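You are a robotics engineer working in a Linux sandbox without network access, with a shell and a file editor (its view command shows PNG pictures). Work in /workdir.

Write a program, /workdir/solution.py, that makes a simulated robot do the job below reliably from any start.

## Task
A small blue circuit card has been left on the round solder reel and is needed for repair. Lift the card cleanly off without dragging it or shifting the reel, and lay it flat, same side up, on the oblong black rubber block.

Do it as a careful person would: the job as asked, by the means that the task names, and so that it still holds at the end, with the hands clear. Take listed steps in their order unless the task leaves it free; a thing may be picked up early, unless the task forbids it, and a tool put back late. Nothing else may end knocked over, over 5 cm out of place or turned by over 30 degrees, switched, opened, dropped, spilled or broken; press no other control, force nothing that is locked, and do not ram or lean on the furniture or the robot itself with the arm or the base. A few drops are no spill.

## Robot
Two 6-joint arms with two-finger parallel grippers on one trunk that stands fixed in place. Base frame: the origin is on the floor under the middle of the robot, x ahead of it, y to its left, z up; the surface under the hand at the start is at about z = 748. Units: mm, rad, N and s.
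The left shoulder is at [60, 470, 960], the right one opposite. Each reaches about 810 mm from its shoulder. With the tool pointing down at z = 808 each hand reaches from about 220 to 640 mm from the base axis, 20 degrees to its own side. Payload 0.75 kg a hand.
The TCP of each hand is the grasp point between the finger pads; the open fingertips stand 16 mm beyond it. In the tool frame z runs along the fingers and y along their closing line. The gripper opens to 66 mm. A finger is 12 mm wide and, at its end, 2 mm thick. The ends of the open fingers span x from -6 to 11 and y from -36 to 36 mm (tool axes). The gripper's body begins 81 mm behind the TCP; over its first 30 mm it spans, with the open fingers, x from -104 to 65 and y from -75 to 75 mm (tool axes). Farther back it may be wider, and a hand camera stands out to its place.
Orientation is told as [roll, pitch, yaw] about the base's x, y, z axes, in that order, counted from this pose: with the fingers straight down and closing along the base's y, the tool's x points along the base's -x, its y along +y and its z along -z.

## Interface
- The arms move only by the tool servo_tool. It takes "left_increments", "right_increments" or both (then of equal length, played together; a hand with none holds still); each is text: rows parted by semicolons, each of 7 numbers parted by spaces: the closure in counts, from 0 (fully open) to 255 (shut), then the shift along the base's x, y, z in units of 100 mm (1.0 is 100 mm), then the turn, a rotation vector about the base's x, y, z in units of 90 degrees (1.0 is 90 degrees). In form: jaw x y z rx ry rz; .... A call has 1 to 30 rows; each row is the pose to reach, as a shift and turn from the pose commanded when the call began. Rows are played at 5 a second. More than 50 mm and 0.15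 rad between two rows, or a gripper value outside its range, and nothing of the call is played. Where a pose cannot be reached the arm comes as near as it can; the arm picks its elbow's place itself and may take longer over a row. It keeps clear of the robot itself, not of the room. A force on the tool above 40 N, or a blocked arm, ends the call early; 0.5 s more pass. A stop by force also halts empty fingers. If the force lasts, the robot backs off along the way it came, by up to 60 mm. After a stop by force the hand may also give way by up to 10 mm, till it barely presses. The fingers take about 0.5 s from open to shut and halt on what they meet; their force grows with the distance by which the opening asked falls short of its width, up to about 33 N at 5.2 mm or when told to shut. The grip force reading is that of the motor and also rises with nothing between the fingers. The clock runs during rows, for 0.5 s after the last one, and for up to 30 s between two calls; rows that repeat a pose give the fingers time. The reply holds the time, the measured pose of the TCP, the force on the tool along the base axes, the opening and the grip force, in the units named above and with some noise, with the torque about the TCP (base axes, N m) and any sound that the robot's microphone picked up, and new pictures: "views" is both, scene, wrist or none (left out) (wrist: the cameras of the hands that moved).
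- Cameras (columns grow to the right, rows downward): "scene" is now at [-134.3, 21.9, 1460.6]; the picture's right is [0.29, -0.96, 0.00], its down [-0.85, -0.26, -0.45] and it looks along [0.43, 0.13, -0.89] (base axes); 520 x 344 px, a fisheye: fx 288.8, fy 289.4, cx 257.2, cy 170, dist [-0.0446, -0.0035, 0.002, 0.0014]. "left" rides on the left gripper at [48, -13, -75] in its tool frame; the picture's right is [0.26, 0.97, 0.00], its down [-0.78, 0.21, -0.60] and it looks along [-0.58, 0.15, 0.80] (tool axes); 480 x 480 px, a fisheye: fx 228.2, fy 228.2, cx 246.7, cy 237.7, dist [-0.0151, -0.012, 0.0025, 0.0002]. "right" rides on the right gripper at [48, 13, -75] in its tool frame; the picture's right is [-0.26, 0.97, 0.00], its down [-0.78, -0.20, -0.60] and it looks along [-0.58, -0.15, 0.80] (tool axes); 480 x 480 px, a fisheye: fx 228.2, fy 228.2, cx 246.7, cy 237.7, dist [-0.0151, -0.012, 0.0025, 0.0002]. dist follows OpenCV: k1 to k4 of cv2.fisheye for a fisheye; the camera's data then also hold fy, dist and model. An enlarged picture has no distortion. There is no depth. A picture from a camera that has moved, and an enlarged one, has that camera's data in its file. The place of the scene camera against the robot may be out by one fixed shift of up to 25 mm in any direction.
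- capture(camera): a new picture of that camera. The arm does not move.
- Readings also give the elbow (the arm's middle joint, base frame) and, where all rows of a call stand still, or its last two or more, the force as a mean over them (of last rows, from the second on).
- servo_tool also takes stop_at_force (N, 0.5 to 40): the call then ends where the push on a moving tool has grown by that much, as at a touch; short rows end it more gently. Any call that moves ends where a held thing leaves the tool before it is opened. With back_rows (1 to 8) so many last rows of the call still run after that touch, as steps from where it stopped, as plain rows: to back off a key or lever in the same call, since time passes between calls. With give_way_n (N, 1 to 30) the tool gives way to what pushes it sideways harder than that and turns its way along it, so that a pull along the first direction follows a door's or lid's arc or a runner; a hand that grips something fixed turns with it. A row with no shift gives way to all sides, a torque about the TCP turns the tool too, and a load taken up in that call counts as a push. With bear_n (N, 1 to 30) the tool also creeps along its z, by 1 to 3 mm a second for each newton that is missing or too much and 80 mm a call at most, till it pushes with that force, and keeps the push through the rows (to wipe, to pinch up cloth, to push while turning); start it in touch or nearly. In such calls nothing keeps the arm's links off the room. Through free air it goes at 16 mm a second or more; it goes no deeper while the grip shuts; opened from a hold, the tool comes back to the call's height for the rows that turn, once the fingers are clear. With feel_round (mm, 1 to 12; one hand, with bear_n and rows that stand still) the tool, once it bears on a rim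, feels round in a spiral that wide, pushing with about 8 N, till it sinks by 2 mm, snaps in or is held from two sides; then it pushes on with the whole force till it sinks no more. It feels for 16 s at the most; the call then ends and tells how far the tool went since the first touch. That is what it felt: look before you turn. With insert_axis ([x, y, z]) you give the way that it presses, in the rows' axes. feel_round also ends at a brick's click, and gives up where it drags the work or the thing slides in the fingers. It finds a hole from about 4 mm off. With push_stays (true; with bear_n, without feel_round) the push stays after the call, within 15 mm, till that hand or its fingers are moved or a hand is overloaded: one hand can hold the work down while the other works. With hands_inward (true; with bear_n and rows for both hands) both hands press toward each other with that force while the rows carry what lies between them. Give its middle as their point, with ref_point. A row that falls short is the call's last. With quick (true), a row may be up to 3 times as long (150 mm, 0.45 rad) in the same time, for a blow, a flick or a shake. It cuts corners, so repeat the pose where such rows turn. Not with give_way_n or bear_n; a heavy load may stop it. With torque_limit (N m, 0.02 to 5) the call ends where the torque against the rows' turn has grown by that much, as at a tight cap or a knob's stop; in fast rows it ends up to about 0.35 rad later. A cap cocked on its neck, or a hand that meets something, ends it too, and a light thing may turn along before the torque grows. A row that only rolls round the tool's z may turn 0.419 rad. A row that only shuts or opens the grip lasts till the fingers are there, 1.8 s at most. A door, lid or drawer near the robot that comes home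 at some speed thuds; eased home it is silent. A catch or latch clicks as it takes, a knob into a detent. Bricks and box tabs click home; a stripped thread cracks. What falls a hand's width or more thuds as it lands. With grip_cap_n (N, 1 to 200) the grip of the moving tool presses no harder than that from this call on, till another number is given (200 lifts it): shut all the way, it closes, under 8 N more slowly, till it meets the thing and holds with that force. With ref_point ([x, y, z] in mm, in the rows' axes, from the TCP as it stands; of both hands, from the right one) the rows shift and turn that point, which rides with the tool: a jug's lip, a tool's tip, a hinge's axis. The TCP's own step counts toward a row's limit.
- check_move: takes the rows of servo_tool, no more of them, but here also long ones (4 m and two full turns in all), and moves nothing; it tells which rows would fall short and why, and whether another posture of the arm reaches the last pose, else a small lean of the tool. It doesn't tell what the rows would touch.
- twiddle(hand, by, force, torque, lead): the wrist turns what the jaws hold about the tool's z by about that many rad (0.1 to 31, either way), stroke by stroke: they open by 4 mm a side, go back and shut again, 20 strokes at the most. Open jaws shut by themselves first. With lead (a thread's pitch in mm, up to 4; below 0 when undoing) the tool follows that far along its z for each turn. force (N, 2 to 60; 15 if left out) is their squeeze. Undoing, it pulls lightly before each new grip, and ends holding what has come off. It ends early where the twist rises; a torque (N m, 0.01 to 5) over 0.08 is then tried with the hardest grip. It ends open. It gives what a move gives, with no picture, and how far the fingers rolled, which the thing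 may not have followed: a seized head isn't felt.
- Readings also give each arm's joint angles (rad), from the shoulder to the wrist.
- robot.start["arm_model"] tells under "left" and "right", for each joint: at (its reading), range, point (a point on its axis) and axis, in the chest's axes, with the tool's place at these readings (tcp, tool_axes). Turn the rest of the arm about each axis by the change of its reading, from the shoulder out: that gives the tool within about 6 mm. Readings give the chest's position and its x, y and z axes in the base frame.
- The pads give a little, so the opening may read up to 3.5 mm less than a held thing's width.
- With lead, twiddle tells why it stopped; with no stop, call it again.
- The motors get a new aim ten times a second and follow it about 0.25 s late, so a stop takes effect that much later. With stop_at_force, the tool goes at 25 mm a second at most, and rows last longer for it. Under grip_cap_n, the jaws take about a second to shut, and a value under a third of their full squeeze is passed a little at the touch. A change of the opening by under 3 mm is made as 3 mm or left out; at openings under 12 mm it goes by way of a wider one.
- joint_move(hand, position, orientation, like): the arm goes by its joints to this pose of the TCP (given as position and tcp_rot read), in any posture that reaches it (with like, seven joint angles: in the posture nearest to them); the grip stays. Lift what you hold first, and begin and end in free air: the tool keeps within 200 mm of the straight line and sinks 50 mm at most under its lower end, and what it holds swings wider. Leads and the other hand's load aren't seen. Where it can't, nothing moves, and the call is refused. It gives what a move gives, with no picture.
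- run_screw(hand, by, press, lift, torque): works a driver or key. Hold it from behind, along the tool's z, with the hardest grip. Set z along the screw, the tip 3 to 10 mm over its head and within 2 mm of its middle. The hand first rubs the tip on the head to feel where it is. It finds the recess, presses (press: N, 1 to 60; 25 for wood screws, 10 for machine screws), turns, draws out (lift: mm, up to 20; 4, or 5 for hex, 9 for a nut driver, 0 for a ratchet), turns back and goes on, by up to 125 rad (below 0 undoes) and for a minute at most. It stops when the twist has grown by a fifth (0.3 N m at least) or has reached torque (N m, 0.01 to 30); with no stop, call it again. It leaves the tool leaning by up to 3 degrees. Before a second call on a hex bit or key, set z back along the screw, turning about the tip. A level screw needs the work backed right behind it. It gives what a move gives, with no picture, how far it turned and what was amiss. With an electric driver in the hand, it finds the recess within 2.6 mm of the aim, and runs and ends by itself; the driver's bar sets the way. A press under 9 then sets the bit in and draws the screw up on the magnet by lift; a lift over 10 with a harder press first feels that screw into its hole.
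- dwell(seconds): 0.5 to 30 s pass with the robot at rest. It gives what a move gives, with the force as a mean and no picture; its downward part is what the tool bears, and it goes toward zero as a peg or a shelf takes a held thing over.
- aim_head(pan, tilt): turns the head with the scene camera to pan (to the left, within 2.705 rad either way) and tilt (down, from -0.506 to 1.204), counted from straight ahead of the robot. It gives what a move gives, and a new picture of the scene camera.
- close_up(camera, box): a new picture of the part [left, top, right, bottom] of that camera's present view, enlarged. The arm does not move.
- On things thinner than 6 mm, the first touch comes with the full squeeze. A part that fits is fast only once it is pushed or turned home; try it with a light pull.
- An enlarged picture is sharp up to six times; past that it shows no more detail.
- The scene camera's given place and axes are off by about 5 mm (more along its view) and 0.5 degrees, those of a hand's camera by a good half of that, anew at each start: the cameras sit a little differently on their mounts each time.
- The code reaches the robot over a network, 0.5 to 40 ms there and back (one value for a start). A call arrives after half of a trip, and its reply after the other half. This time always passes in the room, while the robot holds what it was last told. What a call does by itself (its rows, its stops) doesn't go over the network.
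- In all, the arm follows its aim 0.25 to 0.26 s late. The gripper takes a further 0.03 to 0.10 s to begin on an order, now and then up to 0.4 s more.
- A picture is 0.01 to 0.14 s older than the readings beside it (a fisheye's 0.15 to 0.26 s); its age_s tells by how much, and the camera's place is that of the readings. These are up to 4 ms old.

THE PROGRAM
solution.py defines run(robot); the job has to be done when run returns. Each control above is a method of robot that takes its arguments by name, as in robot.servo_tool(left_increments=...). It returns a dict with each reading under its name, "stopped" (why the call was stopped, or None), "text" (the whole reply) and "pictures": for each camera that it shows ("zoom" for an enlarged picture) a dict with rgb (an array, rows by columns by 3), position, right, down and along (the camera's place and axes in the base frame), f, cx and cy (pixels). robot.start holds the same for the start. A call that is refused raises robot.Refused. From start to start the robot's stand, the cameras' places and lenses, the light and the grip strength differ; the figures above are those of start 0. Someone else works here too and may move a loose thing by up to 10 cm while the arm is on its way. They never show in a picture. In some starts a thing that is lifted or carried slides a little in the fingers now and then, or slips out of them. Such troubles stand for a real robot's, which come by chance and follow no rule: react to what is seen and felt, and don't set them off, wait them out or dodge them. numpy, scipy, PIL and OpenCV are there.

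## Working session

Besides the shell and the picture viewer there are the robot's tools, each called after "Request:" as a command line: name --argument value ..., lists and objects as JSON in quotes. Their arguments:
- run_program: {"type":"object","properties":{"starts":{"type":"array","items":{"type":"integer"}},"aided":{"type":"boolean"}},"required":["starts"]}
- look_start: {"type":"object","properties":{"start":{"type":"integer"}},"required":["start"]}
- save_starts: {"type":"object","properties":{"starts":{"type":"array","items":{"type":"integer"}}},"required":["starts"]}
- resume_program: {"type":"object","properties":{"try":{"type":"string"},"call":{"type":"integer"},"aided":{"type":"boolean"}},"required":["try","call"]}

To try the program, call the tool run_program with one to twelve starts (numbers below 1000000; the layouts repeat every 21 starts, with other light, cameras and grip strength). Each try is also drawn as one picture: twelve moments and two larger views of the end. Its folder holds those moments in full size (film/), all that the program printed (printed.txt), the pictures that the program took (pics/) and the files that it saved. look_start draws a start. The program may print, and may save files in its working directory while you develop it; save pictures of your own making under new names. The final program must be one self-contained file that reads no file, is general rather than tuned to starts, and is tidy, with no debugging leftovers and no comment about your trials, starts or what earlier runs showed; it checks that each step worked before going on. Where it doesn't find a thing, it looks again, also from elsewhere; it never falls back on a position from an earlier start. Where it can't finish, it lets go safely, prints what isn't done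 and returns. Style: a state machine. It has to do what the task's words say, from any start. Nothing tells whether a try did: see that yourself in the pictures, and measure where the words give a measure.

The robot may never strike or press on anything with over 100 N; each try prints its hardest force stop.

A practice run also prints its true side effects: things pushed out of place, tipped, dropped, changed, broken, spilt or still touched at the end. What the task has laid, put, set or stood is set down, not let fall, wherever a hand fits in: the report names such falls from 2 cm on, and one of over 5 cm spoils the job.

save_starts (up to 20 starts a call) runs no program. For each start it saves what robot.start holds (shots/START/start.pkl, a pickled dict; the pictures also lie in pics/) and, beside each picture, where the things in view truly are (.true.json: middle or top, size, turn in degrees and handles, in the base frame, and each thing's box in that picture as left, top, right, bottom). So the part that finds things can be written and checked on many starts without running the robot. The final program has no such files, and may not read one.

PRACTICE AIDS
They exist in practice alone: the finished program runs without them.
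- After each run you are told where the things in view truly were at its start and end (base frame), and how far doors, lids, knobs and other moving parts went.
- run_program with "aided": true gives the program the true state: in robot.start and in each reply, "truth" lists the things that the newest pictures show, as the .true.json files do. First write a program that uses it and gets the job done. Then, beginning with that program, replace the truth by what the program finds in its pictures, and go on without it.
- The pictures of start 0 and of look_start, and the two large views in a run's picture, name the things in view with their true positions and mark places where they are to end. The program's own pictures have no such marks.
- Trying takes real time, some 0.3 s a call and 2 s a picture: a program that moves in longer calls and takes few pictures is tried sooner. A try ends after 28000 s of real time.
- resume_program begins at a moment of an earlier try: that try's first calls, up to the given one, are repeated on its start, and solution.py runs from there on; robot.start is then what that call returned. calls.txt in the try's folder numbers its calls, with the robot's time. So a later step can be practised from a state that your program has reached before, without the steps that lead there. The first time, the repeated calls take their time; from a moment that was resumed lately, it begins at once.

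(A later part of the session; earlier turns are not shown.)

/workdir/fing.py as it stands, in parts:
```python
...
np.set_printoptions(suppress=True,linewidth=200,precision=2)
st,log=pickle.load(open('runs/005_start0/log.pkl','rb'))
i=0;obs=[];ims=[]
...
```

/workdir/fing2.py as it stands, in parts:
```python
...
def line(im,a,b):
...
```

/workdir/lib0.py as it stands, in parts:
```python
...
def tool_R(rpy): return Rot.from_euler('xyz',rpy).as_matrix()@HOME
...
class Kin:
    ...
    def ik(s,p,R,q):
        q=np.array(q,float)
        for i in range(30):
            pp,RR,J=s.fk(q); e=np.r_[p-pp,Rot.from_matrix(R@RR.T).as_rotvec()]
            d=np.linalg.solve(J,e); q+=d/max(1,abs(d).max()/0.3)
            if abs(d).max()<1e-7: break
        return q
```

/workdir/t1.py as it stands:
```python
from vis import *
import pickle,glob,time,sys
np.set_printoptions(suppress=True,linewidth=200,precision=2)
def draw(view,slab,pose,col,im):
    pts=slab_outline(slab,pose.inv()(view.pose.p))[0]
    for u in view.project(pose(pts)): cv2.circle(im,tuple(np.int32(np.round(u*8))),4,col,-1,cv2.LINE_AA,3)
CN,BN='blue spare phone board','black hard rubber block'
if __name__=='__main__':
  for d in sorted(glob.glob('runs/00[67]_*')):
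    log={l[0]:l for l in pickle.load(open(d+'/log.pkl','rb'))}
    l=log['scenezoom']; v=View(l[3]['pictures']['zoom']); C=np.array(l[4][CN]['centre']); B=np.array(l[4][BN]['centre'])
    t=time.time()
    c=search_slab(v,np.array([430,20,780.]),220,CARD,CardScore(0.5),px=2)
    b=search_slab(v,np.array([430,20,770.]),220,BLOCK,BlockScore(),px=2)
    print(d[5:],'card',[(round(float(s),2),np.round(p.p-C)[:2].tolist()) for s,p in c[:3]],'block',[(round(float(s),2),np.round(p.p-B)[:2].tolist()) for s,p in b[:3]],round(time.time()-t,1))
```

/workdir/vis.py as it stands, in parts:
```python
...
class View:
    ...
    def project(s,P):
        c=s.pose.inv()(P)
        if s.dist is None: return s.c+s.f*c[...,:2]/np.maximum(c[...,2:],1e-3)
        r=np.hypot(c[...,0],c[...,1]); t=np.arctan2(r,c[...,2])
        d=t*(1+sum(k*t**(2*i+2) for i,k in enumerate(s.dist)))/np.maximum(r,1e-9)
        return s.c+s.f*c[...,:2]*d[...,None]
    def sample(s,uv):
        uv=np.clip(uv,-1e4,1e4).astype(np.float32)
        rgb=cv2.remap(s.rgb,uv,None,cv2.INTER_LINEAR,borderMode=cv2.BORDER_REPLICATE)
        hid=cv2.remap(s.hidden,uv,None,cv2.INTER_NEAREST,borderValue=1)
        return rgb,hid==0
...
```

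View /workdir/v/a.png

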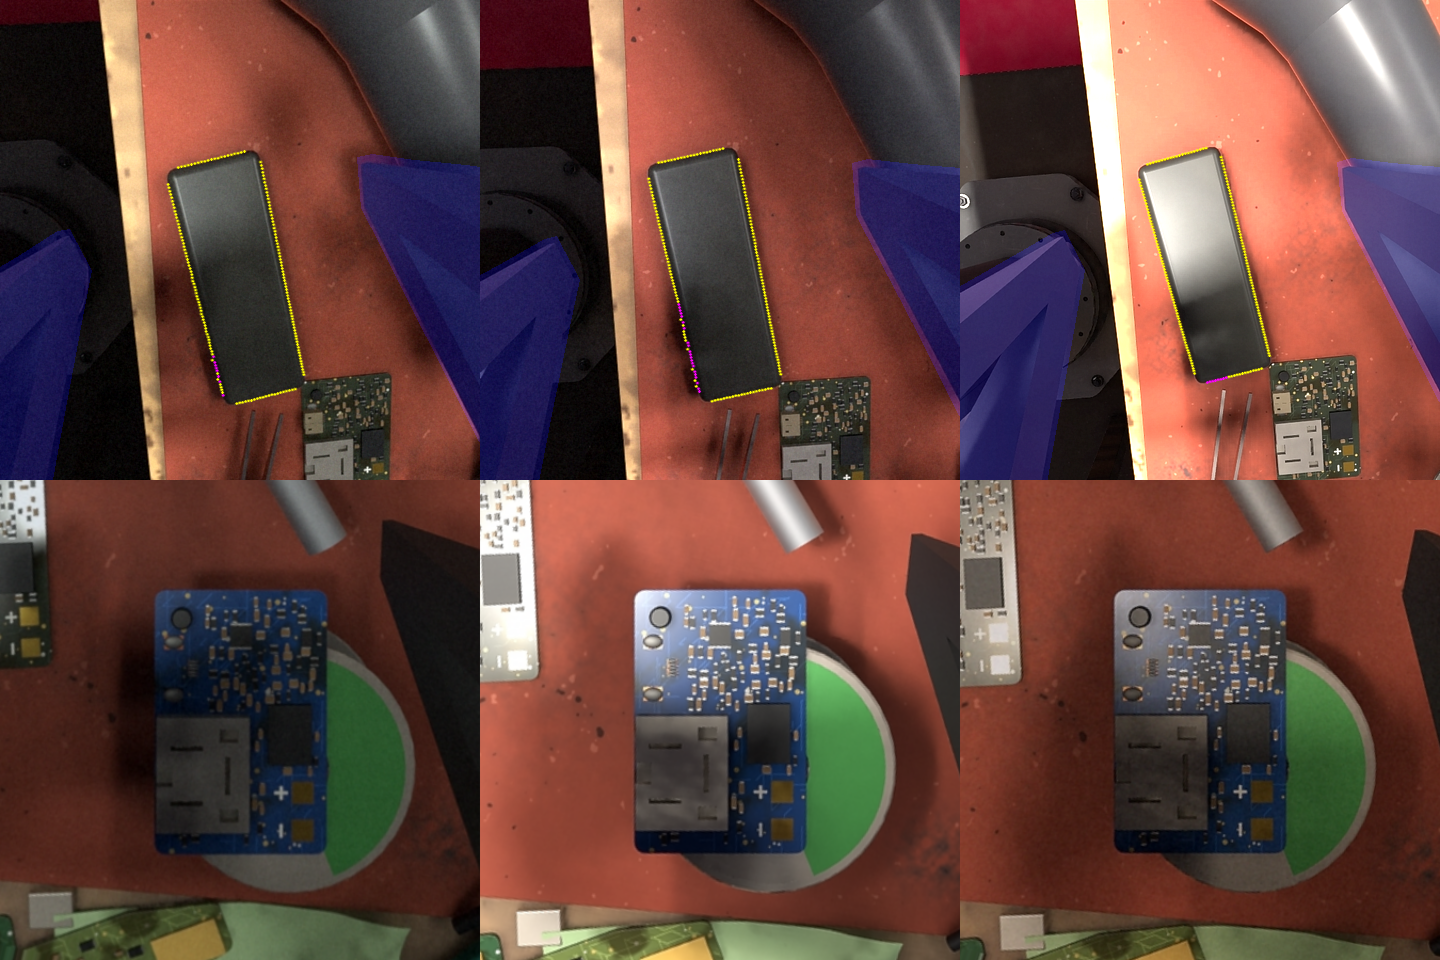

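```bash
cd /workdir && cat > fr2.py <<'E'
import glob; from lib0 import *
for d in sorted(glob.glob('runs/00[67]_*'))[:8]:
    log=pickle.load(open(d+'/log.pkl','rb')); k=Kin(log[0][3]); s=d[9:].ljust(8)
    for tag,p,R,r,_ in log:
        if tag not in ('survey','near','block'): continue
        qr=np.array(r['right_joint angles'])[k.J]
        qm=k.ik(np.array(r['right_position']),tool_R(r['right_tcp_rot']),qr); qc=k.ik(p,R,qr)
        s+=' '.join('%4.0f'%x for x in (qc-qm)*1e3)+'  |'
    print(s,np.round(qm,2))
E
python3 fr2.py
```

```text
start1   -10   14    0   42  -17  -42  | -14   12   -1   38  -17  -39  |  -7   -0   10   32  -32  -33  | [1.09 1.04 0.71 0.23 1.   2.41]
start2    -9   21   -9   43   -5  -39  |  -9   15   -6   32   -2  -30  |  -1   16  -24   33   -7  -28  | [1.04 0.82 1.15 0.3  0.8  2.27]
start10   -4   10   12   42  -28  -40  | -11    7    8   39  -14  -36  |  -2    8    0   40  -29  -33  | [1.08 1.03 0.72 0.22 1.   2.4 ]
start11   -5    2   21   47  -23  -46  |  -9   10    2   42  -12  -37  |  -5    6   -7   45  -21  -42  | [1.04 0.83 1.13 0.29 0.82 2.29]
start12   -8    3   23   46  -31  -44  | -11    8   10   47  -20  -43  |  -7    4    4   40  -27  -37  | [1.09 1.03 0.72 0.22 1.   2.41]
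start3    -8    5    7   34  -11  -30  | -12   15   -9   32   -1  -27  |  -5   12  -19   35   -7  -29  | [0.97 0.94 0.92 0.3  0.93 2.23]
start4    -9    6   22   43  -32  -45  | -10   10   13   45  -25  -40  |  -4    2    6   37  -25  -30  | [1.08 1.03 0.72 0.23 1.   2.4 ]
start5    -9   15   -1   43  -11  -38  |  -9   18  -12   41   -4  -38  |  -7   14  -17   40  -14  -37  | [1.04 0.82 1.14 0.29 0.81 2.28]
```

```bash
cd /workdir && cat > t4.py <<'E'
from t1 import *
st,log=pickle.load(open('runs/005_start0/log.pkl','rb'))
r=[l[3] for l in log if l[0]=='go'][0]; v=View(r['pictures']['right'])
log2={l[0]:l for l in pickle.load(open('runs/007_start3/log.pkl','rb'))}
out=[]
for v in (View(log2['survey'][3]['pictures']['right']),View(log2['near'][3]['pictures']['right']),View(log2['start'][3]['pictures']['right'])):
    X,Z=np.meshgrid(np.arange(330,750,1.),np.arange(1060,720,-1.))
    im=v.sample(v.project(np.stack([X,0*X-176,Z],-1)))[0].astype(np.uint8)[...,::-1].copy()
    for z in range(760,1060,50): cv2.line(im,(0,1060-z),(420,1060-z),(0,255,255),1); cv2.putText(im,str(z),(0,1058-z),0,.4,(0,255,255))
    for x in range(350,750,50): cv2.putText(im,str(x),(x-330,335),0,.4,(0,255,255)); cv2.line(im,(x-330,315),(x-330,325),(0,255,255))
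    out.append(im)
cv2.imwrite('v/a.png',np.hstack(out))
E
python3 t4.py
```

```text
(no output)
```

View /workdir/v/a.png

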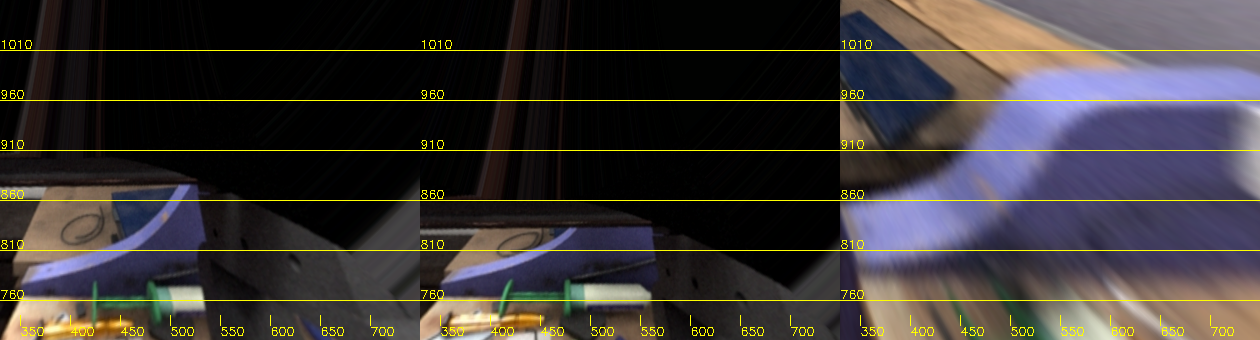

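```bash
cd /workdir && ls && cat vis.py
```

```text
fing.py
fing2.py
fr.py
fr2.py
lib0.py
mont.py
pics
runs
shots
solution.py
start0
t1.py
t2.py
t3.py
t4.py
tab.py
v
vis.py
import numpy as np, cv2
from dataclasses import dataclass
from scipy.optimize import least_squares
from scipy.spatial.transform import Rotation
UP=np.array([0.,0.,1.])
DOWN_POSE=np.diag([-1.,1.,-1.])
def unit(v): return v/np.linalg.norm(v,axis=-1,keepdims=True)
def turn(w): return Rotation.from_rotvec(w).as_matrix()
def turn_of(R): return Rotation.from_matrix(R).as_rotvec()

@dataclass
class Pose:
    R: np.ndarray
    p: np.ndarray
    def __matmul__(s,o): return Pose(s.R@o.R,s.R@o.p+s.p)
    def __call__(s,x): return np.asarray(x,float)@s.R.T+s.p
    def inv(s): return Pose(s.R.T,-s.R.T@s.p)
    def nudged(s,x): return Pose(s.R@turn(x[3:6]),s.p+x[:3])
def flat(p,yaw): return Pose(turn(UP*yaw),np.array(p,float))
def tool_pose(r,hand='right'): return Pose(Rotation.from_euler('xyz',r[hand+'_tcp_rot']).as_matrix()@DOWN_POSE,np.array(r[hand+'_position'],float))

@dataclass
class Slab:
    length: float
    width: float
    thickness: float
    rounding: float
    corner: float
CARD=Slab(49,32,1,0,2.5)
BLOCK=Slab(78,28,8,2,4)

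class View:
    def __init__(s,pic,shift=0):
        s.rgb=pic['rgb'].astype(np.float32)
        U,_,V=np.linalg.svd(np.array([pic['right'],pic['down'],pic['along']],float).T)
        s.pose=Pose(U@V,np.array(pic['position'],float)+shift)
        s.f=np.array([pic['f'],pic.get('fy',pic['f'])]); s.c=np.array([pic['cx'],pic['cy']])
        s.dist=pic['dist'] if pic.get('model')=='fisheye' else None
        s.hidden=np.zeros(s.rgb.shape[:2],np.uint8)
    def project(s,P):
        c=s.pose.inv()(P)
        if s.dist is None: return s.c+s.f*c[...,:2]/np.maximum(c[...,2:],1e-3)
        r=np.hypot(c[...,0],c[...,1]); t=np.arctan2(r,c[...,2])
        d=t*(1+sum(k*t**(2*i+2) for i,k in enumerate(s.dist)))/np.maximum(r,1e-9)
        return s.c+s.f*c[...,:2]*d[...,None]
    def sample(s,uv):
        uv=np.clip(uv,-1e4,1e4).astype(np.float32)
        rgb=cv2.remap(s.rgb,uv,None,cv2.INTER_LINEAR,borderMode=cv2.BORDER_REPLICATE)
        hid=cv2.remap(s.hidden,uv,None,cv2.INTER_NEAREST,borderValue=1)
        return rgb,hid==0
def blueness(c): return (c[...,2]-c[...,:2].max(-1))/(c.max(-1)+15)
def redness(c): return (c[...,0]-c[...,1:].max(-1))/(c.max(-1)+15)
def greenness(c): return (c[...,1]-np.maximum(c[...,0],c[...,2]))/(c.max(-1)+15)
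def greyness(c): return -(c.max(-1)-c.min(-1))/(c.max(-1)+15)
def darkness(c): return -0.5*np.log(c.max(-1)+15)

def slab_outline(slab,eye,step=1.0):
    pts,outs,side=[],[],[]
    half=np.array([slab.length,slab.width])/2; r=slab.rounding
    for k,(axis,sign) in enumerate(((0,1),(0,-1),(1,1),(1,-1))):
        out=np.eye(3)[axis]*sign; along=np.eye(3)[1-axis]; span=half[1-axis]-slab.corner
        z=-r if eye@out<half[axis]-r else r-slab.thickness
        base=out*(half[axis]-r)+UP*z
        m=unit(np.cross(along,eye-base)); m=m*np.sign(m@out)
        t=np.linspace(-span,span,int(2*span/step)+1)
        pts.append(base+r*m+t[:,None]*along); outs.append(np.tile([m,along],(len(t),1,1))); side+= [k]*len(t)
    o=np.concatenate(outs)
    return np.concatenate(pts),o[:,0],o[:,1],np.array(side)

def find_edges(view,P,out,along,reach,feature,least):
    uv=view.project(P); t=view.project(P+along)-uv
    scale=np.median(np.linalg.norm(t,axis=1)); t=unit(t)
    n=np.stack([-t[:,1],t[:,0]],1); n*=np.sign(((view.project(P+out)-uv)*n).sum(1))[:,None]
    w=max(2.0,0.55*scale); h=0.5; k=int(round(w/h))
    m=int(np.ceil(max(reach*scale,1.5)/h)); o=np.arange(-m-2*k,m+2*k+1)*h
    grid=uv[:,None]+o[None,:,None]*n[:,None]
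    got=[view.sample(grid+t[:,None]*a*scale) for a in (-0.33,0,0.33)]
    rgb=np.mean([g[0] for g in got],0); seen=got[1][1]
    f=feature(cv2.blur(rgb,(k|1,1)))
    i=np.arange(2*k,2*k+2*m+1)
    step=(f[:,i-k]-f[:,i+k])*(seen[:,i-k]&seen[:,i+k])
    best=np.argmax(step*(1-0.3*(o[i]/o[i][-1])**2),1); rows=np.arange(len(P))
    strength=step[rows,best]; j=i[best]
    off=o[j]
    for _ in range(2):
        d=np.arange(-k,k+1)*h
        strip=np.mean([view.sample(uv[:,None]+(off[:,None]+d)[...,None]*n[:,None]+t[:,None]*a*scale)[0] for a in (-0.33,0,0.33)],0)
        inner,outer=strip[:,:2].mean(1),strip[:,-2:].mean(1)
        diff=inner-outer
        share=np.clip(((strip-outer[:,None])*diff[:,None]).sum(2)/((diff**2).sum(1)[:,None]+1),0,1)
        off=off+(share.sum(1)-len(d)/2)*h
    visible=seen[:,2*k+m-k]&seen[:,2*k+m+k]
    return uv+off[:,None]*n,n/scale,visible&(strength>least),visible

@dataclass
class Fit:
    pose: Pose
    support: np.ndarray
    seen: np.ndarray
    cov: np.ndarray
    rms: float

def fit_outline(view,outline,pose,feature,least,sigma,reaches=(3,1.5,0.8,0.6),prior=None):
    prior=prior or pose
    for reach in reaches:
        pts,out,along,side=outline(pose.inv()(view.pose.p))
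        uv,n,good,visible=find_edges(view,pose(pts),out@pose.R.T,along@pose.R.T,reach,feature,least)
        x=np.zeros(6); soft=max(0.12,reach/5)
        def miss(q): return ((view.project(q(pts))-uv)*n).sum(1)
        for _ in range(6):
            e=miss(pose); eps=np.array([.01]*3+[1e-4]*3)
            J=np.stack([(miss(pose.nudged(d))-e)/h for d,h in zip(np.diag(eps),eps)],1)
            w=good/(1+(e/soft)**2)/0.3**2
            H=J.T@(J*w[:,None])+np.diag(1/np.square(sigma))
            away=np.r_[pose.p-prior.p,turn_of(prior.R.T@pose.R)]
            pose=pose.nudged(-np.linalg.solve(H,J.T@(w*e)+away/np.square(sigma)))
    e=miss(pose); ok=good&(abs(e)<0.35)
    seen=np.bincount(side,visible)/np.bincount(side)
    support=np.bincount(side,ok)/np.maximum(np.bincount(side,visible),1)
    f=Fit(pose,support,seen,np.linalg.inv(H),np.sqrt(np.mean(e[ok]**2)) if ok.any() else 9)
    f.dbg=(uv,good,ok,view.project(pose(pts)),e,side)
    return f

def top_view(view,centre,half,px=1.0):
    t=np.arange(-half,half+px/2,px); X,Y=np.meshgrid(t,t)
    return view.sample(view.project(np.stack([X,Y,0*X],-1)+centre))

def search_slab(view,centre,half,slab,score,heights=(0,),count=4,px=1.5,yaws=np.radians(np.arange(0,180,6))):
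    found=[]
    for dz in heights:
        c=view.pose.p+(centre-view.pose.p)*(centre[2]+dz-view.pose.p[2])/(centre[2]-view.pose.p[2])
        rgb,seen=top_view(view,c,half,px/2)
        n=int(half/px)*2+1
        rgb=cv2.resize(rgb,(n,n),interpolation=cv2.INTER_AREA); seen=cv2.resize(seen.astype(np.float32),(n,n),interpolation=cv2.INTER_AREA)
        maps=np.dstack([m*seen for m in score.maps(rgb)]+[seen]).astype(np.float32); mid=(n-1)/2
        k=(2*half+px/2)/n
        a,b=slab.length/2/k,slab.width/2/k; band=max(1,int(round(3/k)))
        for yaw in yaws:
            M=cv2.getRotationMatrix2D((mid,mid),np.degrees(yaw),1); m=cv2.warpAffine(maps,M,(n,n))
            def mean(w,h,dx=0,dy=0):
                s=cv2.blur(m,(int(w)|1,int(h)|1),borderType=cv2.BORDER_CONSTANT)
                if dx or dy: s=cv2.warpAffine(s,np.float32([[1,0,-dx],[0,1,-dy]]),(n,n))
                return s
            g=band/2+0.7
            inside=mean(2*a-2,2*b-2)
            rims=[(mean(band,2*b-3,s*(a-g),0),mean(band,2*b-3,s*(a+g),0)) for s in (1,-1)]+[(mean(2*a-3,band,0,s*(b-g)),mean(2*a-3,band,0,s*(b+g))) for s in (1,-1)]
            v=score(inside,rims)
            for _ in range(2):
                y,x=np.unravel_index(np.argmax(v),v.shape)
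                found.append((v[y,x],flat(c+turn(UP*yaw)@[(x-mid)*k,(y-mid)*k,0],yaw)))
                cv2.circle(v,(int(x),int(y)),int(a),-9,-1)
    best=[]
    for v,pose in sorted(found,key=lambda f:-f[0]):
        ray=unit(pose.p-view.pose.p); d=np.linalg.norm(pose.p-view.pose.p)
        if len(best)<count and all(np.linalg.norm(ray-unit(q.p-view.pose.p))*d>slab.width/2 for _,q in best): best.append((v,pose))
    return best
def norm(m): return m[...,:-1]/(m[...,-1:]+0.05)
def steps(rims,k,cap): return np.array([np.clip(norm(i)[...,k]-norm(o)[...,k],-cap,cap)*np.minimum(i[...,-1],o[...,-1]) for i,o in rims])
class CardScore:
    def __init__(s,green=0): s.green=green
    def maps(s,rgb):
        b=blueness(rgb); light=np.log(rgb.mean(-1)+20)
        detail=np.clip(abs(light-cv2.medianBlur(light,5))/0.08,0,1)
        return [np.clip(b,-0.4,0.15),np.clip((b-0.02)/0.2,0,1),np.clip((greenness(rgb)-0.15)/0.15,0,1),detail]
    def __call__(s,inside,rims):
        e=steps(rims,0,0.4)/0.4
        blue=np.minimum(inside[...,1],0.45)/0.45-np.max([o[...,1] for _,o in rims],0)
        label=np.minimum(np.max([o[...,2] for _,o in rims],0),0.4)/0.4-3*inside[...,2]
        detail=np.minimum(inside[...,3],0.4)/0.4
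        return (0.7*e.mean(0)+0.3*e.min(0)+0.6*blue+0.4*(detail-1)+s.green*label).astype(np.float32)
class BlockScore:
    def maps(s,rgb): return [np.clip(greyness(rgb),-0.4,-0.1),(rgb.max(-1)>150)+np.clip((-greyness(rgb)-0.15)/0.15,0,1)]
    def __call__(s,inside,rims):
        e=steps(rims,0,0.3)/0.3
        return (0.6*e.mean(0)+0.4*e.min(0)-norm(inside)[...,1]).astype(np.float32)

TIP_Z=16.0
def finger_edges(opening):
    for s in (1,-1):
        y=s*opening/2
        front,back=np.array([8,y,TIP_Z]),np.array([-2,y,TIP_Z])
        yield s,front,back
def finger_outline(opening):
    def outline(eye):
        pts,outs,alongs,side=[],[],[],[]
        for s,front,back in finger_edges(opening):
            for start,way,span,out in ((front,[-1,0,0],9,[0,-s,0]),(back,[-0.34,s*0.1,-0.94],22,[0,-s,0]),(front+[0,s*1.5,0],[0.17,s*0.42,-0.89],22,[1,0,0])):
                t=np.arange(1,span+0.1,0.5 if span<10 else 1); way=unit(np.array(way,float))
                pts.append(start+t[:,None]*way); outs+= [out]*len(t); alongs+= [way]*len(t); side+= [len(pts)-1]*len(t)
        return np.concatenate(pts),np.array(outs,float),np.array(alongs),np.array(side)
    return outline
def hide_fingers(view,tool,opening,margin=1.0):
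    for s,front,back in finger_edges(opening):
        for h0 in range(0,70,10):
            pts=[c+[dx*h+np.sign(dx)*margin,s*(y0+dy*h),(margin if h==0 else 0)-h] for h in (h0,h0+10) for c,dx in ((front,0.19),(back,-0.36)) for y0,dy in ((-margin/2,0.1),(1.5+margin,0.48))]
            cv2.fillConvexPoly(view.hidden,cv2.convexHull(np.clip(view.project(tool(pts)),-3000,3000).astype(np.int32)),1)
def fit_fingers(view,tool,opening):
    outline=finger_outline(opening); pts,out,_,_=outline(None)
    t=np.arange(-8,8.1,0.8); shifts=np.stack(np.meshgrid(t,t,t),-1).reshape(-1,3)
    def dark(d): return darkness(view.sample(view.project(tool(shifts[:,None]+(pts+d*out)[::3])))[0])
    score=np.clip(dark(-0.9)-dark(0.9),-0.3,0.3).mean(1)
    guess=Pose(tool.R,tool(shifts[np.argmax(score)]))
    return fit_outline(view,outline,guess,darkness,0.08,[5,5,5,.004,.004,.004],reaches=(1.2,0.8,0.6))
```

```bash
cd /workdir && cat lib0.py && cat solution.py && cat mont.py
```

```text
import numpy as np, cv2, pickle, json
from scipy.spatial.transform import Rotation as Rot
HOME=np.diag([-1.,1.,-1.])
def tool_R(rpy): return Rot.from_euler('xyz',rpy).as_matrix()@HOME
def project(p,P):
    P=np.atleast_2d(P)-p['position']
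    c=np.stack([P@p['right'],P@p['down'],P@p['along']],-1)
    fy=p.get('fy',p['f'])
    if p.get('model')=='fisheye':
        r=np.hypot(c[...,0],c[...,1]); th=np.arctan2(r,c[...,2]); k=p['dist']
        d=th*(1+k[0]*th**2+k[1]*th**4+k[2]*th**6+k[3]*th**8)/np.maximum(r,1e-9)
    else: d=1/c[...,2]
    return np.stack([p['cx']+p['f']*c[...,0]*d,p['cy']+fy*c[...,1]*d],-1)
class Arm:
    def __init__(s,robot,hand='right'):
        s.robot=robot; s.hand=hand; s.r=robot.start
        s.p=np.array(s.r[hand+'_position'],float); s.R=tool_R(s.r[hand+'_tcp_rot']); s.jaw=0
    def rows(s,p,R,jaw,step,hold):
        d=p-s.p; w=Rot.from_matrix(R@s.R.T).as_rotvec()
        n=int(max(1,np.ceil(np.linalg.norm(d)/step),np.ceil(np.linalg.norm(w)/0.12)))
        rows=[[jaw,*(d*k/n/100),*(w*k/n/(np.pi/2))] for k in range(1,n+1)]
        rows+= [rows[-1]]*hold
        return '; '.join('%d '%r[0]+' '.join('%.5f'%x for x in r[1:]) for r in rows)
    def go(s,p,R=None,jaw=None,step=30,hold=2,**kw):
        p=np.array(p,float); R=s.R if R is None else R; jaw=s.jaw if jaw is None else jaw
        s.r=s.robot.servo_tool(**{s.hand+'_increments':s.rows(p,R,jaw,step,hold)},**kw)
        s.p,s.R,s.jaw=p,R,jaw
        r=s.r;h=s.hand
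        print('go',np.round(p,1),'->',r[h+'_position'],'rot err',np.round(np.degrees(Rot.from_matrix(tool_R(r[h+'_tcp_rot'])@R.T).as_rotvec()),2),'F',r[h+'_force'],'open',r[h+'_opening'],r[h+'_grasp_force'],r['stopped'],r[h+'_joint angles'])
        return r
def lean(yaw,roll): return (Rot.from_euler('x',roll,degrees=True)*Rot.from_euler('z',yaw,degrees=True)).as_matrix()@HOME
class Kin:
    J=[0,1,3,4,5,6]
    def __init__(s,start,hand='right'):
        m=start['arm_model'][hand]; C=np.array(start['chest axes']).T; c=np.array(start['chest position'])
        s.at=np.array(m['at'])[s.J]; s.pt=np.array(m['point'])[s.J]@C.T+c; ax=np.array(m['axis'])[s.J]@C.T; s.ax=ax/np.linalg.norm(ax,axis=1)[:,None]
        s.p=C@np.array(m['tcp'])+c; s.R=Rot.from_matrix(C@np.array(m['tool_axes']).T).as_matrix()
    def fk(s,q):
        R=np.eye(3);t=np.zeros(3);A=[];P=[]
        for a,p,d in zip(s.ax,s.pt,q-s.at):
            A.append(R@a);P.append(R@p+t)
            Q=Rot.from_rotvec(a*d).as_matrix(); t=R@(p-Q@p)+t; R=R@Q
        p=R@s.p+t;A=np.array(A);P=np.array(P)
        return p,R@s.R,np.vstack([np.cross(A,p-P).T,A.T])
    def ik(s,p,R,q):
        q=np.array(q,float)
        for i in range(30):
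            pp,RR,J=s.fk(q); e=np.r_[p-pp,Rot.from_matrix(R@RR.T).as_rotvec()]
            d=np.linalg.solve(J,e); q+=d/max(1,abs(d).max()/0.3)
            if abs(d).max()<1e-7: break
        return q
import numpy as np, cv2, pickle, json
from scipy.spatial.transform import Rotation as Rot
HOME=np.diag([-1.,1.,-1.])
def tool_R(rpy): return Rot.from_euler('xyz',rpy).as_matrix()@HOME
def project(p,P):
    P=np.atleast_2d(P)-p['position']
    c=np.stack([P@p['right'],P@p['down'],P@p['along']],-1)
    fy=p.get('fy',p['f'])
    if p.get('model')=='fisheye':
        r=np.hypot(c[...,0],c[...,1]); th=np.arctan2(r,c[...,2]); k=p['dist']
        d=th*(1+k[0]*th**2+k[1]*th**4+k[2]*th**6+k[3]*th**8)/np.maximum(r,1e-9)
    else: d=1/c[...,2]
    return np.stack([p['cx']+p['f']*c[...,0]*d,p['cy']+fy*c[...,1]*d],-1)
class Arm:
    def __init__(s,robot,hand='right'):
        s.robot=robot; s.hand=hand; s.r=robot.start
        s.p=np.array(s.r[hand+'_position'],float); s.R=tool_R(s.r[hand+'_tcp_rot']); s.jaw=0
    def rows(s,p,R,jaw,step,hold):
        d=p-s.p; w=Rot.from_matrix(R@s.R.T).as_rotvec()
        n=int(max(1,np.ceil(np.linalg.norm(d)/step),np.ceil(np.linalg.norm(w)/0.12)))
        rows=[[jaw,*(d*k/n/100),*(w*k/n/(np.pi/2))] for k in range(1,n+1)]
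        rows+= [rows[-1]]*hold
        return '; '.join('%d '%r[0]+' '.join('%.5f'%x for x in r[1:]) for r in rows)
    def go(s,p,R=None,jaw=None,step=30,hold=2,**kw):
        p=np.array(p,float); R=s.R if R is None else R; jaw=s.jaw if jaw is None else jaw
        s.r=s.robot.servo_tool(**{s.hand+'_increments':s.rows(p,R,jaw,step,hold)},**kw)
        s.p,s.R,s.jaw=p,R,jaw
        r=s.r;h=s.hand
        print('go',np.round(p,1),'->',r[h+'_position'],'rot err',np.round(np.degrees(Rot.from_matrix(tool_R(r[h+'_tcp_rot'])@R.T).as_rotvec()),2),'F',r[h+'_force'],'open',r[h+'_opening'],r[h+'_grasp_force'],r['stopped'],r[h+'_joint angles'])
        return r
def lean(yaw,roll): return (Rot.from_euler('x',roll,degrees=True)*Rot.from_euler('z',yaw,degrees=True)).as_matrix()@HOME
class Kin:
    J=[0,1,3,4,5,6]
    def __init__(s,start,hand='right'):
        m=start['arm_model'][hand]; C=np.array(start['chest axes']).T; c=np.array(start['chest position'])
        s.at=np.array(m['at'])[s.J]; s.pt=np.array(m['point'])[s.J]@C.T+c; ax=np.array(m['axis'])[s.J]@C.T; s.ax=ax/np.linalg.norm(ax,axis=1)[:,None]
        s.p=C@np.array(m['tcp'])+c; s.R=Rot.from_matrix(C@np.array(m['tool_axes']).T).as_matrix()
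    def fk(s,q):
        R=np.eye(3);t=np.zeros(3);A=[];P=[]
        for a,p,d in zip(s.ax,s.pt,q-s.at):
            A.append(R@a);P.append(R@p+t)
            Q=Rot.from_rotvec(a*d).as_matrix(); t=R@(p-Q@p)+t; R=R@Q
        p=R@s.p+t;A=np.array(A);P=np.array(P)
        return p,R@s.R,np.vstack([np.cross(A,p-P).T,A.T])
    def ik(s,p,R,q):
        q=np.array(q,float)
        for i in range(30):
            pp,RR,J=s.fk(q); e=np.r_[p-pp,Rot.from_matrix(R@RR.T).as_rotvec()]
            d=np.linalg.solve(J,e); q+=d/max(1,abs(d).max()/0.3)
            if abs(d).max()<1e-7: break
        return q
def run(robot):
    a=Arm(robot); k=Kin(robot.start); log=[]; T={}
    import io,contextlib
    def rec(tag,r):
        for t in r.get('truth',[]) if isinstance(r.get('truth'),list) else r.get('truth',{}).get('things',[]): T[t['name']]=t
        log.append((tag,a.p.copy(),a.R.copy(),r,dict(T))); return r
    def zoom(tag,cam,P,h,p):
        u,v=project(p,np.array(P))[0]
        return rec(tag,robot.close_up(camera=cam,box=[int(u-h),int(max(0,v-h)),int(u+h),int(v+h)]))
    C=lambda:np.array(T['blue spare phone board']['centre']); B=lambda:np.array(T['black hard rubber block']['centre'])
    with contextlib.redirect_stdout(io.StringIO()):
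        rec('start',robot.start)
        sc=rec('scene',robot.aim_head(pan=0.0,tilt=0.85))['pictures']['scene']
        zoom('scenezoom','scene',[420,20,760],68,sc)
        c0,b0=C(),B()
        m=(C()+B())/2
        a.go([380,-40,max(a.p[2],1000)],lean(-45,12))
        a.go([m[0],m[1]-20,900],lean(-90,27))
        rec('survey',a.go([m[0],m[1]-20,870],views='wrist'))
        zoom('surveyzoom','right',m,110,a.r['pictures']['right'])
        rec('hover',a.go(C()+[0,20,50],lean(-92,27),views='wrist'))
        zoom('hoverzoom','right',C()+[0,10,0],115,a.r['pictures']['right'])
        rec('near',a.go(C()+[0,16,36],lean(-92,27),views='wrist'))
        zoom('nearzoom','right',C()+[0,5,0],90,a.r['pictures']['right'])
        a.go(a.p+[0,0,45])
        a.go(B()+[0,0,95],lean(-80,27))
        rec('block',a.go(B()+[0,10,60],lean(-80,27),views='wrist'))
        zoom('blockzoom','right',B(),100,a.r['pictures']['right'])
    print('moved card',C()-c0,'block',B()-b0)
    pickle.dump(log,open('log.pkl','wb'))
import sys,cv2,numpy as np
out,cols,size=sys.argv[1],int(sys.argv[2]),int(sys.argv[3])
ims=[]
for f in sys.argv[4:]:
    im=cv2.imread(f); s=size/max(im.shape[:2]); im=cv2.resize(im,None,fx=s,fy=s,interpolation=cv2.INTER_CUBIC if s>1 else cv2.INTER_AREA)
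    c=np.zeros((size,size,3),np.uint8); c[:im.shape[0],:im.shape[1]]=im[:size,:size]
    cv2.putText(c,'/'.join(x for x in f.split('/')[-3:] if x!='pics')[-34:],(3,14),0,0.45,(0,255,255),1); ims.append(c)
while len(ims)%cols: ims.append(np.zeros_like(ims[0]))
cv2.imwrite(out,np.vstack([np.hstack(ims[i:i+cols]) for i in range(0,len(ims),cols)]))
```

```bash
cd /workdir && cat t3.py; echo ------; cat t4.py; echo -----; cat t2.py; ls runs; ls v | tail -30; ls runs/007_start3 runs/007_start3/pics
```

```text
from t1 import *
ims=[];tops=[]
for d in sorted(glob.glob('runs/00[67]_*')):
    log={l[0]:l for l in pickle.load(open(d+'/log.pkl','rb'))}
    s=d[9:]+' '
    for tag in ('survey','hover','near','block'):
        l=log[tag+'zoom']; v=View(l[3]['pictures']['zoom']); T=tool_pose(log[tag][3])
        f=fit_fingers(v,T,66); m=T.inv()@f.pose
        s+='%s %.2f %.2f | '%(m.p,f.support[:3].mean(),f.support[3:].mean())
        if tag=='hover': mount=m
        if tag in('hover','near'):
            C=np.array(l[4][CN]['centre']); c=search_slab(v,C,70,CARD,CardScore(),heights=(-12,0,12),count=2)
            g=fit_outline(v,lambda e:slab_outline(CARD,e),c[0][1],blueness,0.06,[5,5,15,.08,.08,.1])
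            t=np.arange(-45,45,.2);X,Y=np.meshgrid(t,t)
            if tag=='near':tops.append(v.sample(v.project(g.pose(np.stack([-Y,-X,0*X-1],-1))))[0])
    print(s)
    s='      block '
    for tag in ('survey','block'):
        l=log[tag+'zoom']; v=View(l[3]['pictures']['zoom']); T=tool_pose(log[tag][3]); hide_fingers(v,T@mount,66)
        B=np.array(l[4][BN]['centre'])+[0,0,4]
        c=search_slab(v,B,80,BLOCK,BlockScore(),heights=(-12,0,12),count=2)
        f=fit_outline(v,lambda e:slab_outline(BLOCK,e),c[0][1],greyness,0.06,[5,5,15,.08,.08,.1]); n=f.pose.R[:,2]
        s+='%s pos %s tilt %s sup %s %.2f | '%([round(float(s),2) for s,_ in c],f.pose.p-B,np.degrees(n[:2]),f.support,f.rms)
    print(s,'card tilt',np.degrees(g.pose.R[:2,2]))
    im=v.rgb.astype(np.uint8)[...,::-1].copy(); im=cv2.convertScaleAbs(im,alpha=1.6); im[v.hidden>0,0]+=60; uv,good,ok,pr,e,side=f.dbg
    for u,g,o in zip(uv,good,ok):
        if g: cv2.circle(im,tuple(np.int32(np.round(u*8))),6,(0,255,255) if o else (255,0,255),-1,cv2.LINE_AA,3)
    ims.append(im)
cv2.imwrite('v/a.png',np.vstack([np.hstack(ims[:3]),cv2.resize(np.hstack([tops[0],tops[2],tops[6]])[...,::-1],(1440,480)).astype(np.uint8)]))
------
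from t1 import *
st,log=pickle.load(open('runs/005_start0/log.pkl','rb'))
r=[l[3] for l in log if l[0]=='go'][0]; v=View(r['pictures']['right'])
log2={l[0]:l for l in pickle.load(open('runs/007_start3/log.pkl','rb'))}
out=[]
for v in (View(log2['survey'][3]['pictures']['right']),View(log2['near'][3]['pictures']['right']),View(log2['start'][3]['pictures']['right'])):
    X,Z=np.meshgrid(np.arange(330,750,1.),np.arange(1060,720,-1.))
    im=v.sample(v.project(np.stack([X,0*X-176,Z],-1)))[0].astype(np.uint8)[...,::-1].copy()
    for z in range(760,1060,50): cv2.line(im,(0,1060-z),(420,1060-z),(0,255,255),1); cv2.putText(im,str(z),(0,1058-z),0,.4,(0,255,255))
    for x in range(350,750,50): cv2.putText(im,str(x),(x-330,335),0,.4,(0,255,255)); cv2.line(im,(x-330,315),(x-330,325),(0,255,255))
    out.append(im)
cv2.imwrite('v/a.png',np.hstack(out))
-----
from t1 import *
ims=[]
for d in sorted(glob.glob('runs/00[67]_*')):
    log={l[0]:l for l in pickle.load(open(d+'/log.pkl','rb'))}
    for tag in ('hover','near'):
        l=log[tag+'zoom']; v=View(l[3]['pictures']['zoom']); C=np.array(l[4][CN]['centre'])
        t=time.time()
        c=search_slab(v,C,70,CARD,CardScore(),heights=(-24,-12,0,12),count=2)
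        f=fit_outline(v,lambda e:slab_outline(CARD,e),c[0][1],blueness,0.06,[5,5,15,.08,.08,.1])
        n=f.pose.R[:,2]; Rc=Rotation.align_vectors([UP],[n])[0].as_matrix()
        alt=v.pose.p+Rc@(f.pose.p-v.pose.p)
        print(d[9:],tag,[round(float(s),2) for s,_ in c],'pos',f.pose.p-C,'lev',alt-C,'tilt',np.degrees(n[:2]),'yaw %.1f'%np.degrees(np.arctan2(*f.pose.R[1::-1,0])),f.support,'%.3f'%f.rms)
        if tag=='near':
            im=cv2.resize(v.rgb.astype(np.uint8)[...,::-1].copy(),None,fx=1,fy=1); uv,good,ok,pr,e,side=f.dbg
            for u,g,o in zip(uv,good,ok):
                if g: cv2.circle(im,tuple(np.int32(np.round(u*8))),6,(0,255,255) if o else (255,0,255),-1,cv2.LINE_AA,3)
            ims.append(im[100:420,100:420])
cv2.imwrite('v/a.png',np.vstack([np.hstack(ims[i:i+4]) for i in (0,4,8)]))
003_start0
004_start0
005_start0
006_start1
006_start2
007_start10
007_start11
007_start12
007_start3
007_start4
007_start5
007_start6
007_start7
007_start8
007_start9
a.png
b.png
l.txt
m.png
obs.pkl
runs/007_start3:
calls.txt
film
film.png
log.pkl
pics
printed.txt
solution.py

runs/007_start3/pics:
000_left.json
000_left.png
000_right.json
000_right.png
000_scene.json
000_scene.png
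001_scene.json
001_scene.png
002_zoom.json
002_zoom.png
005_right.json
005_right.png
007_zoom.json
007_zoom.png
008_right.json
008_right.png
009_zoom.json
009_zoom.png
010_right.json
010_right.png
011_zoom.json
011_zoom.png
015_right.json
015_right.png
016_zoom.json
016_zoom.png
```

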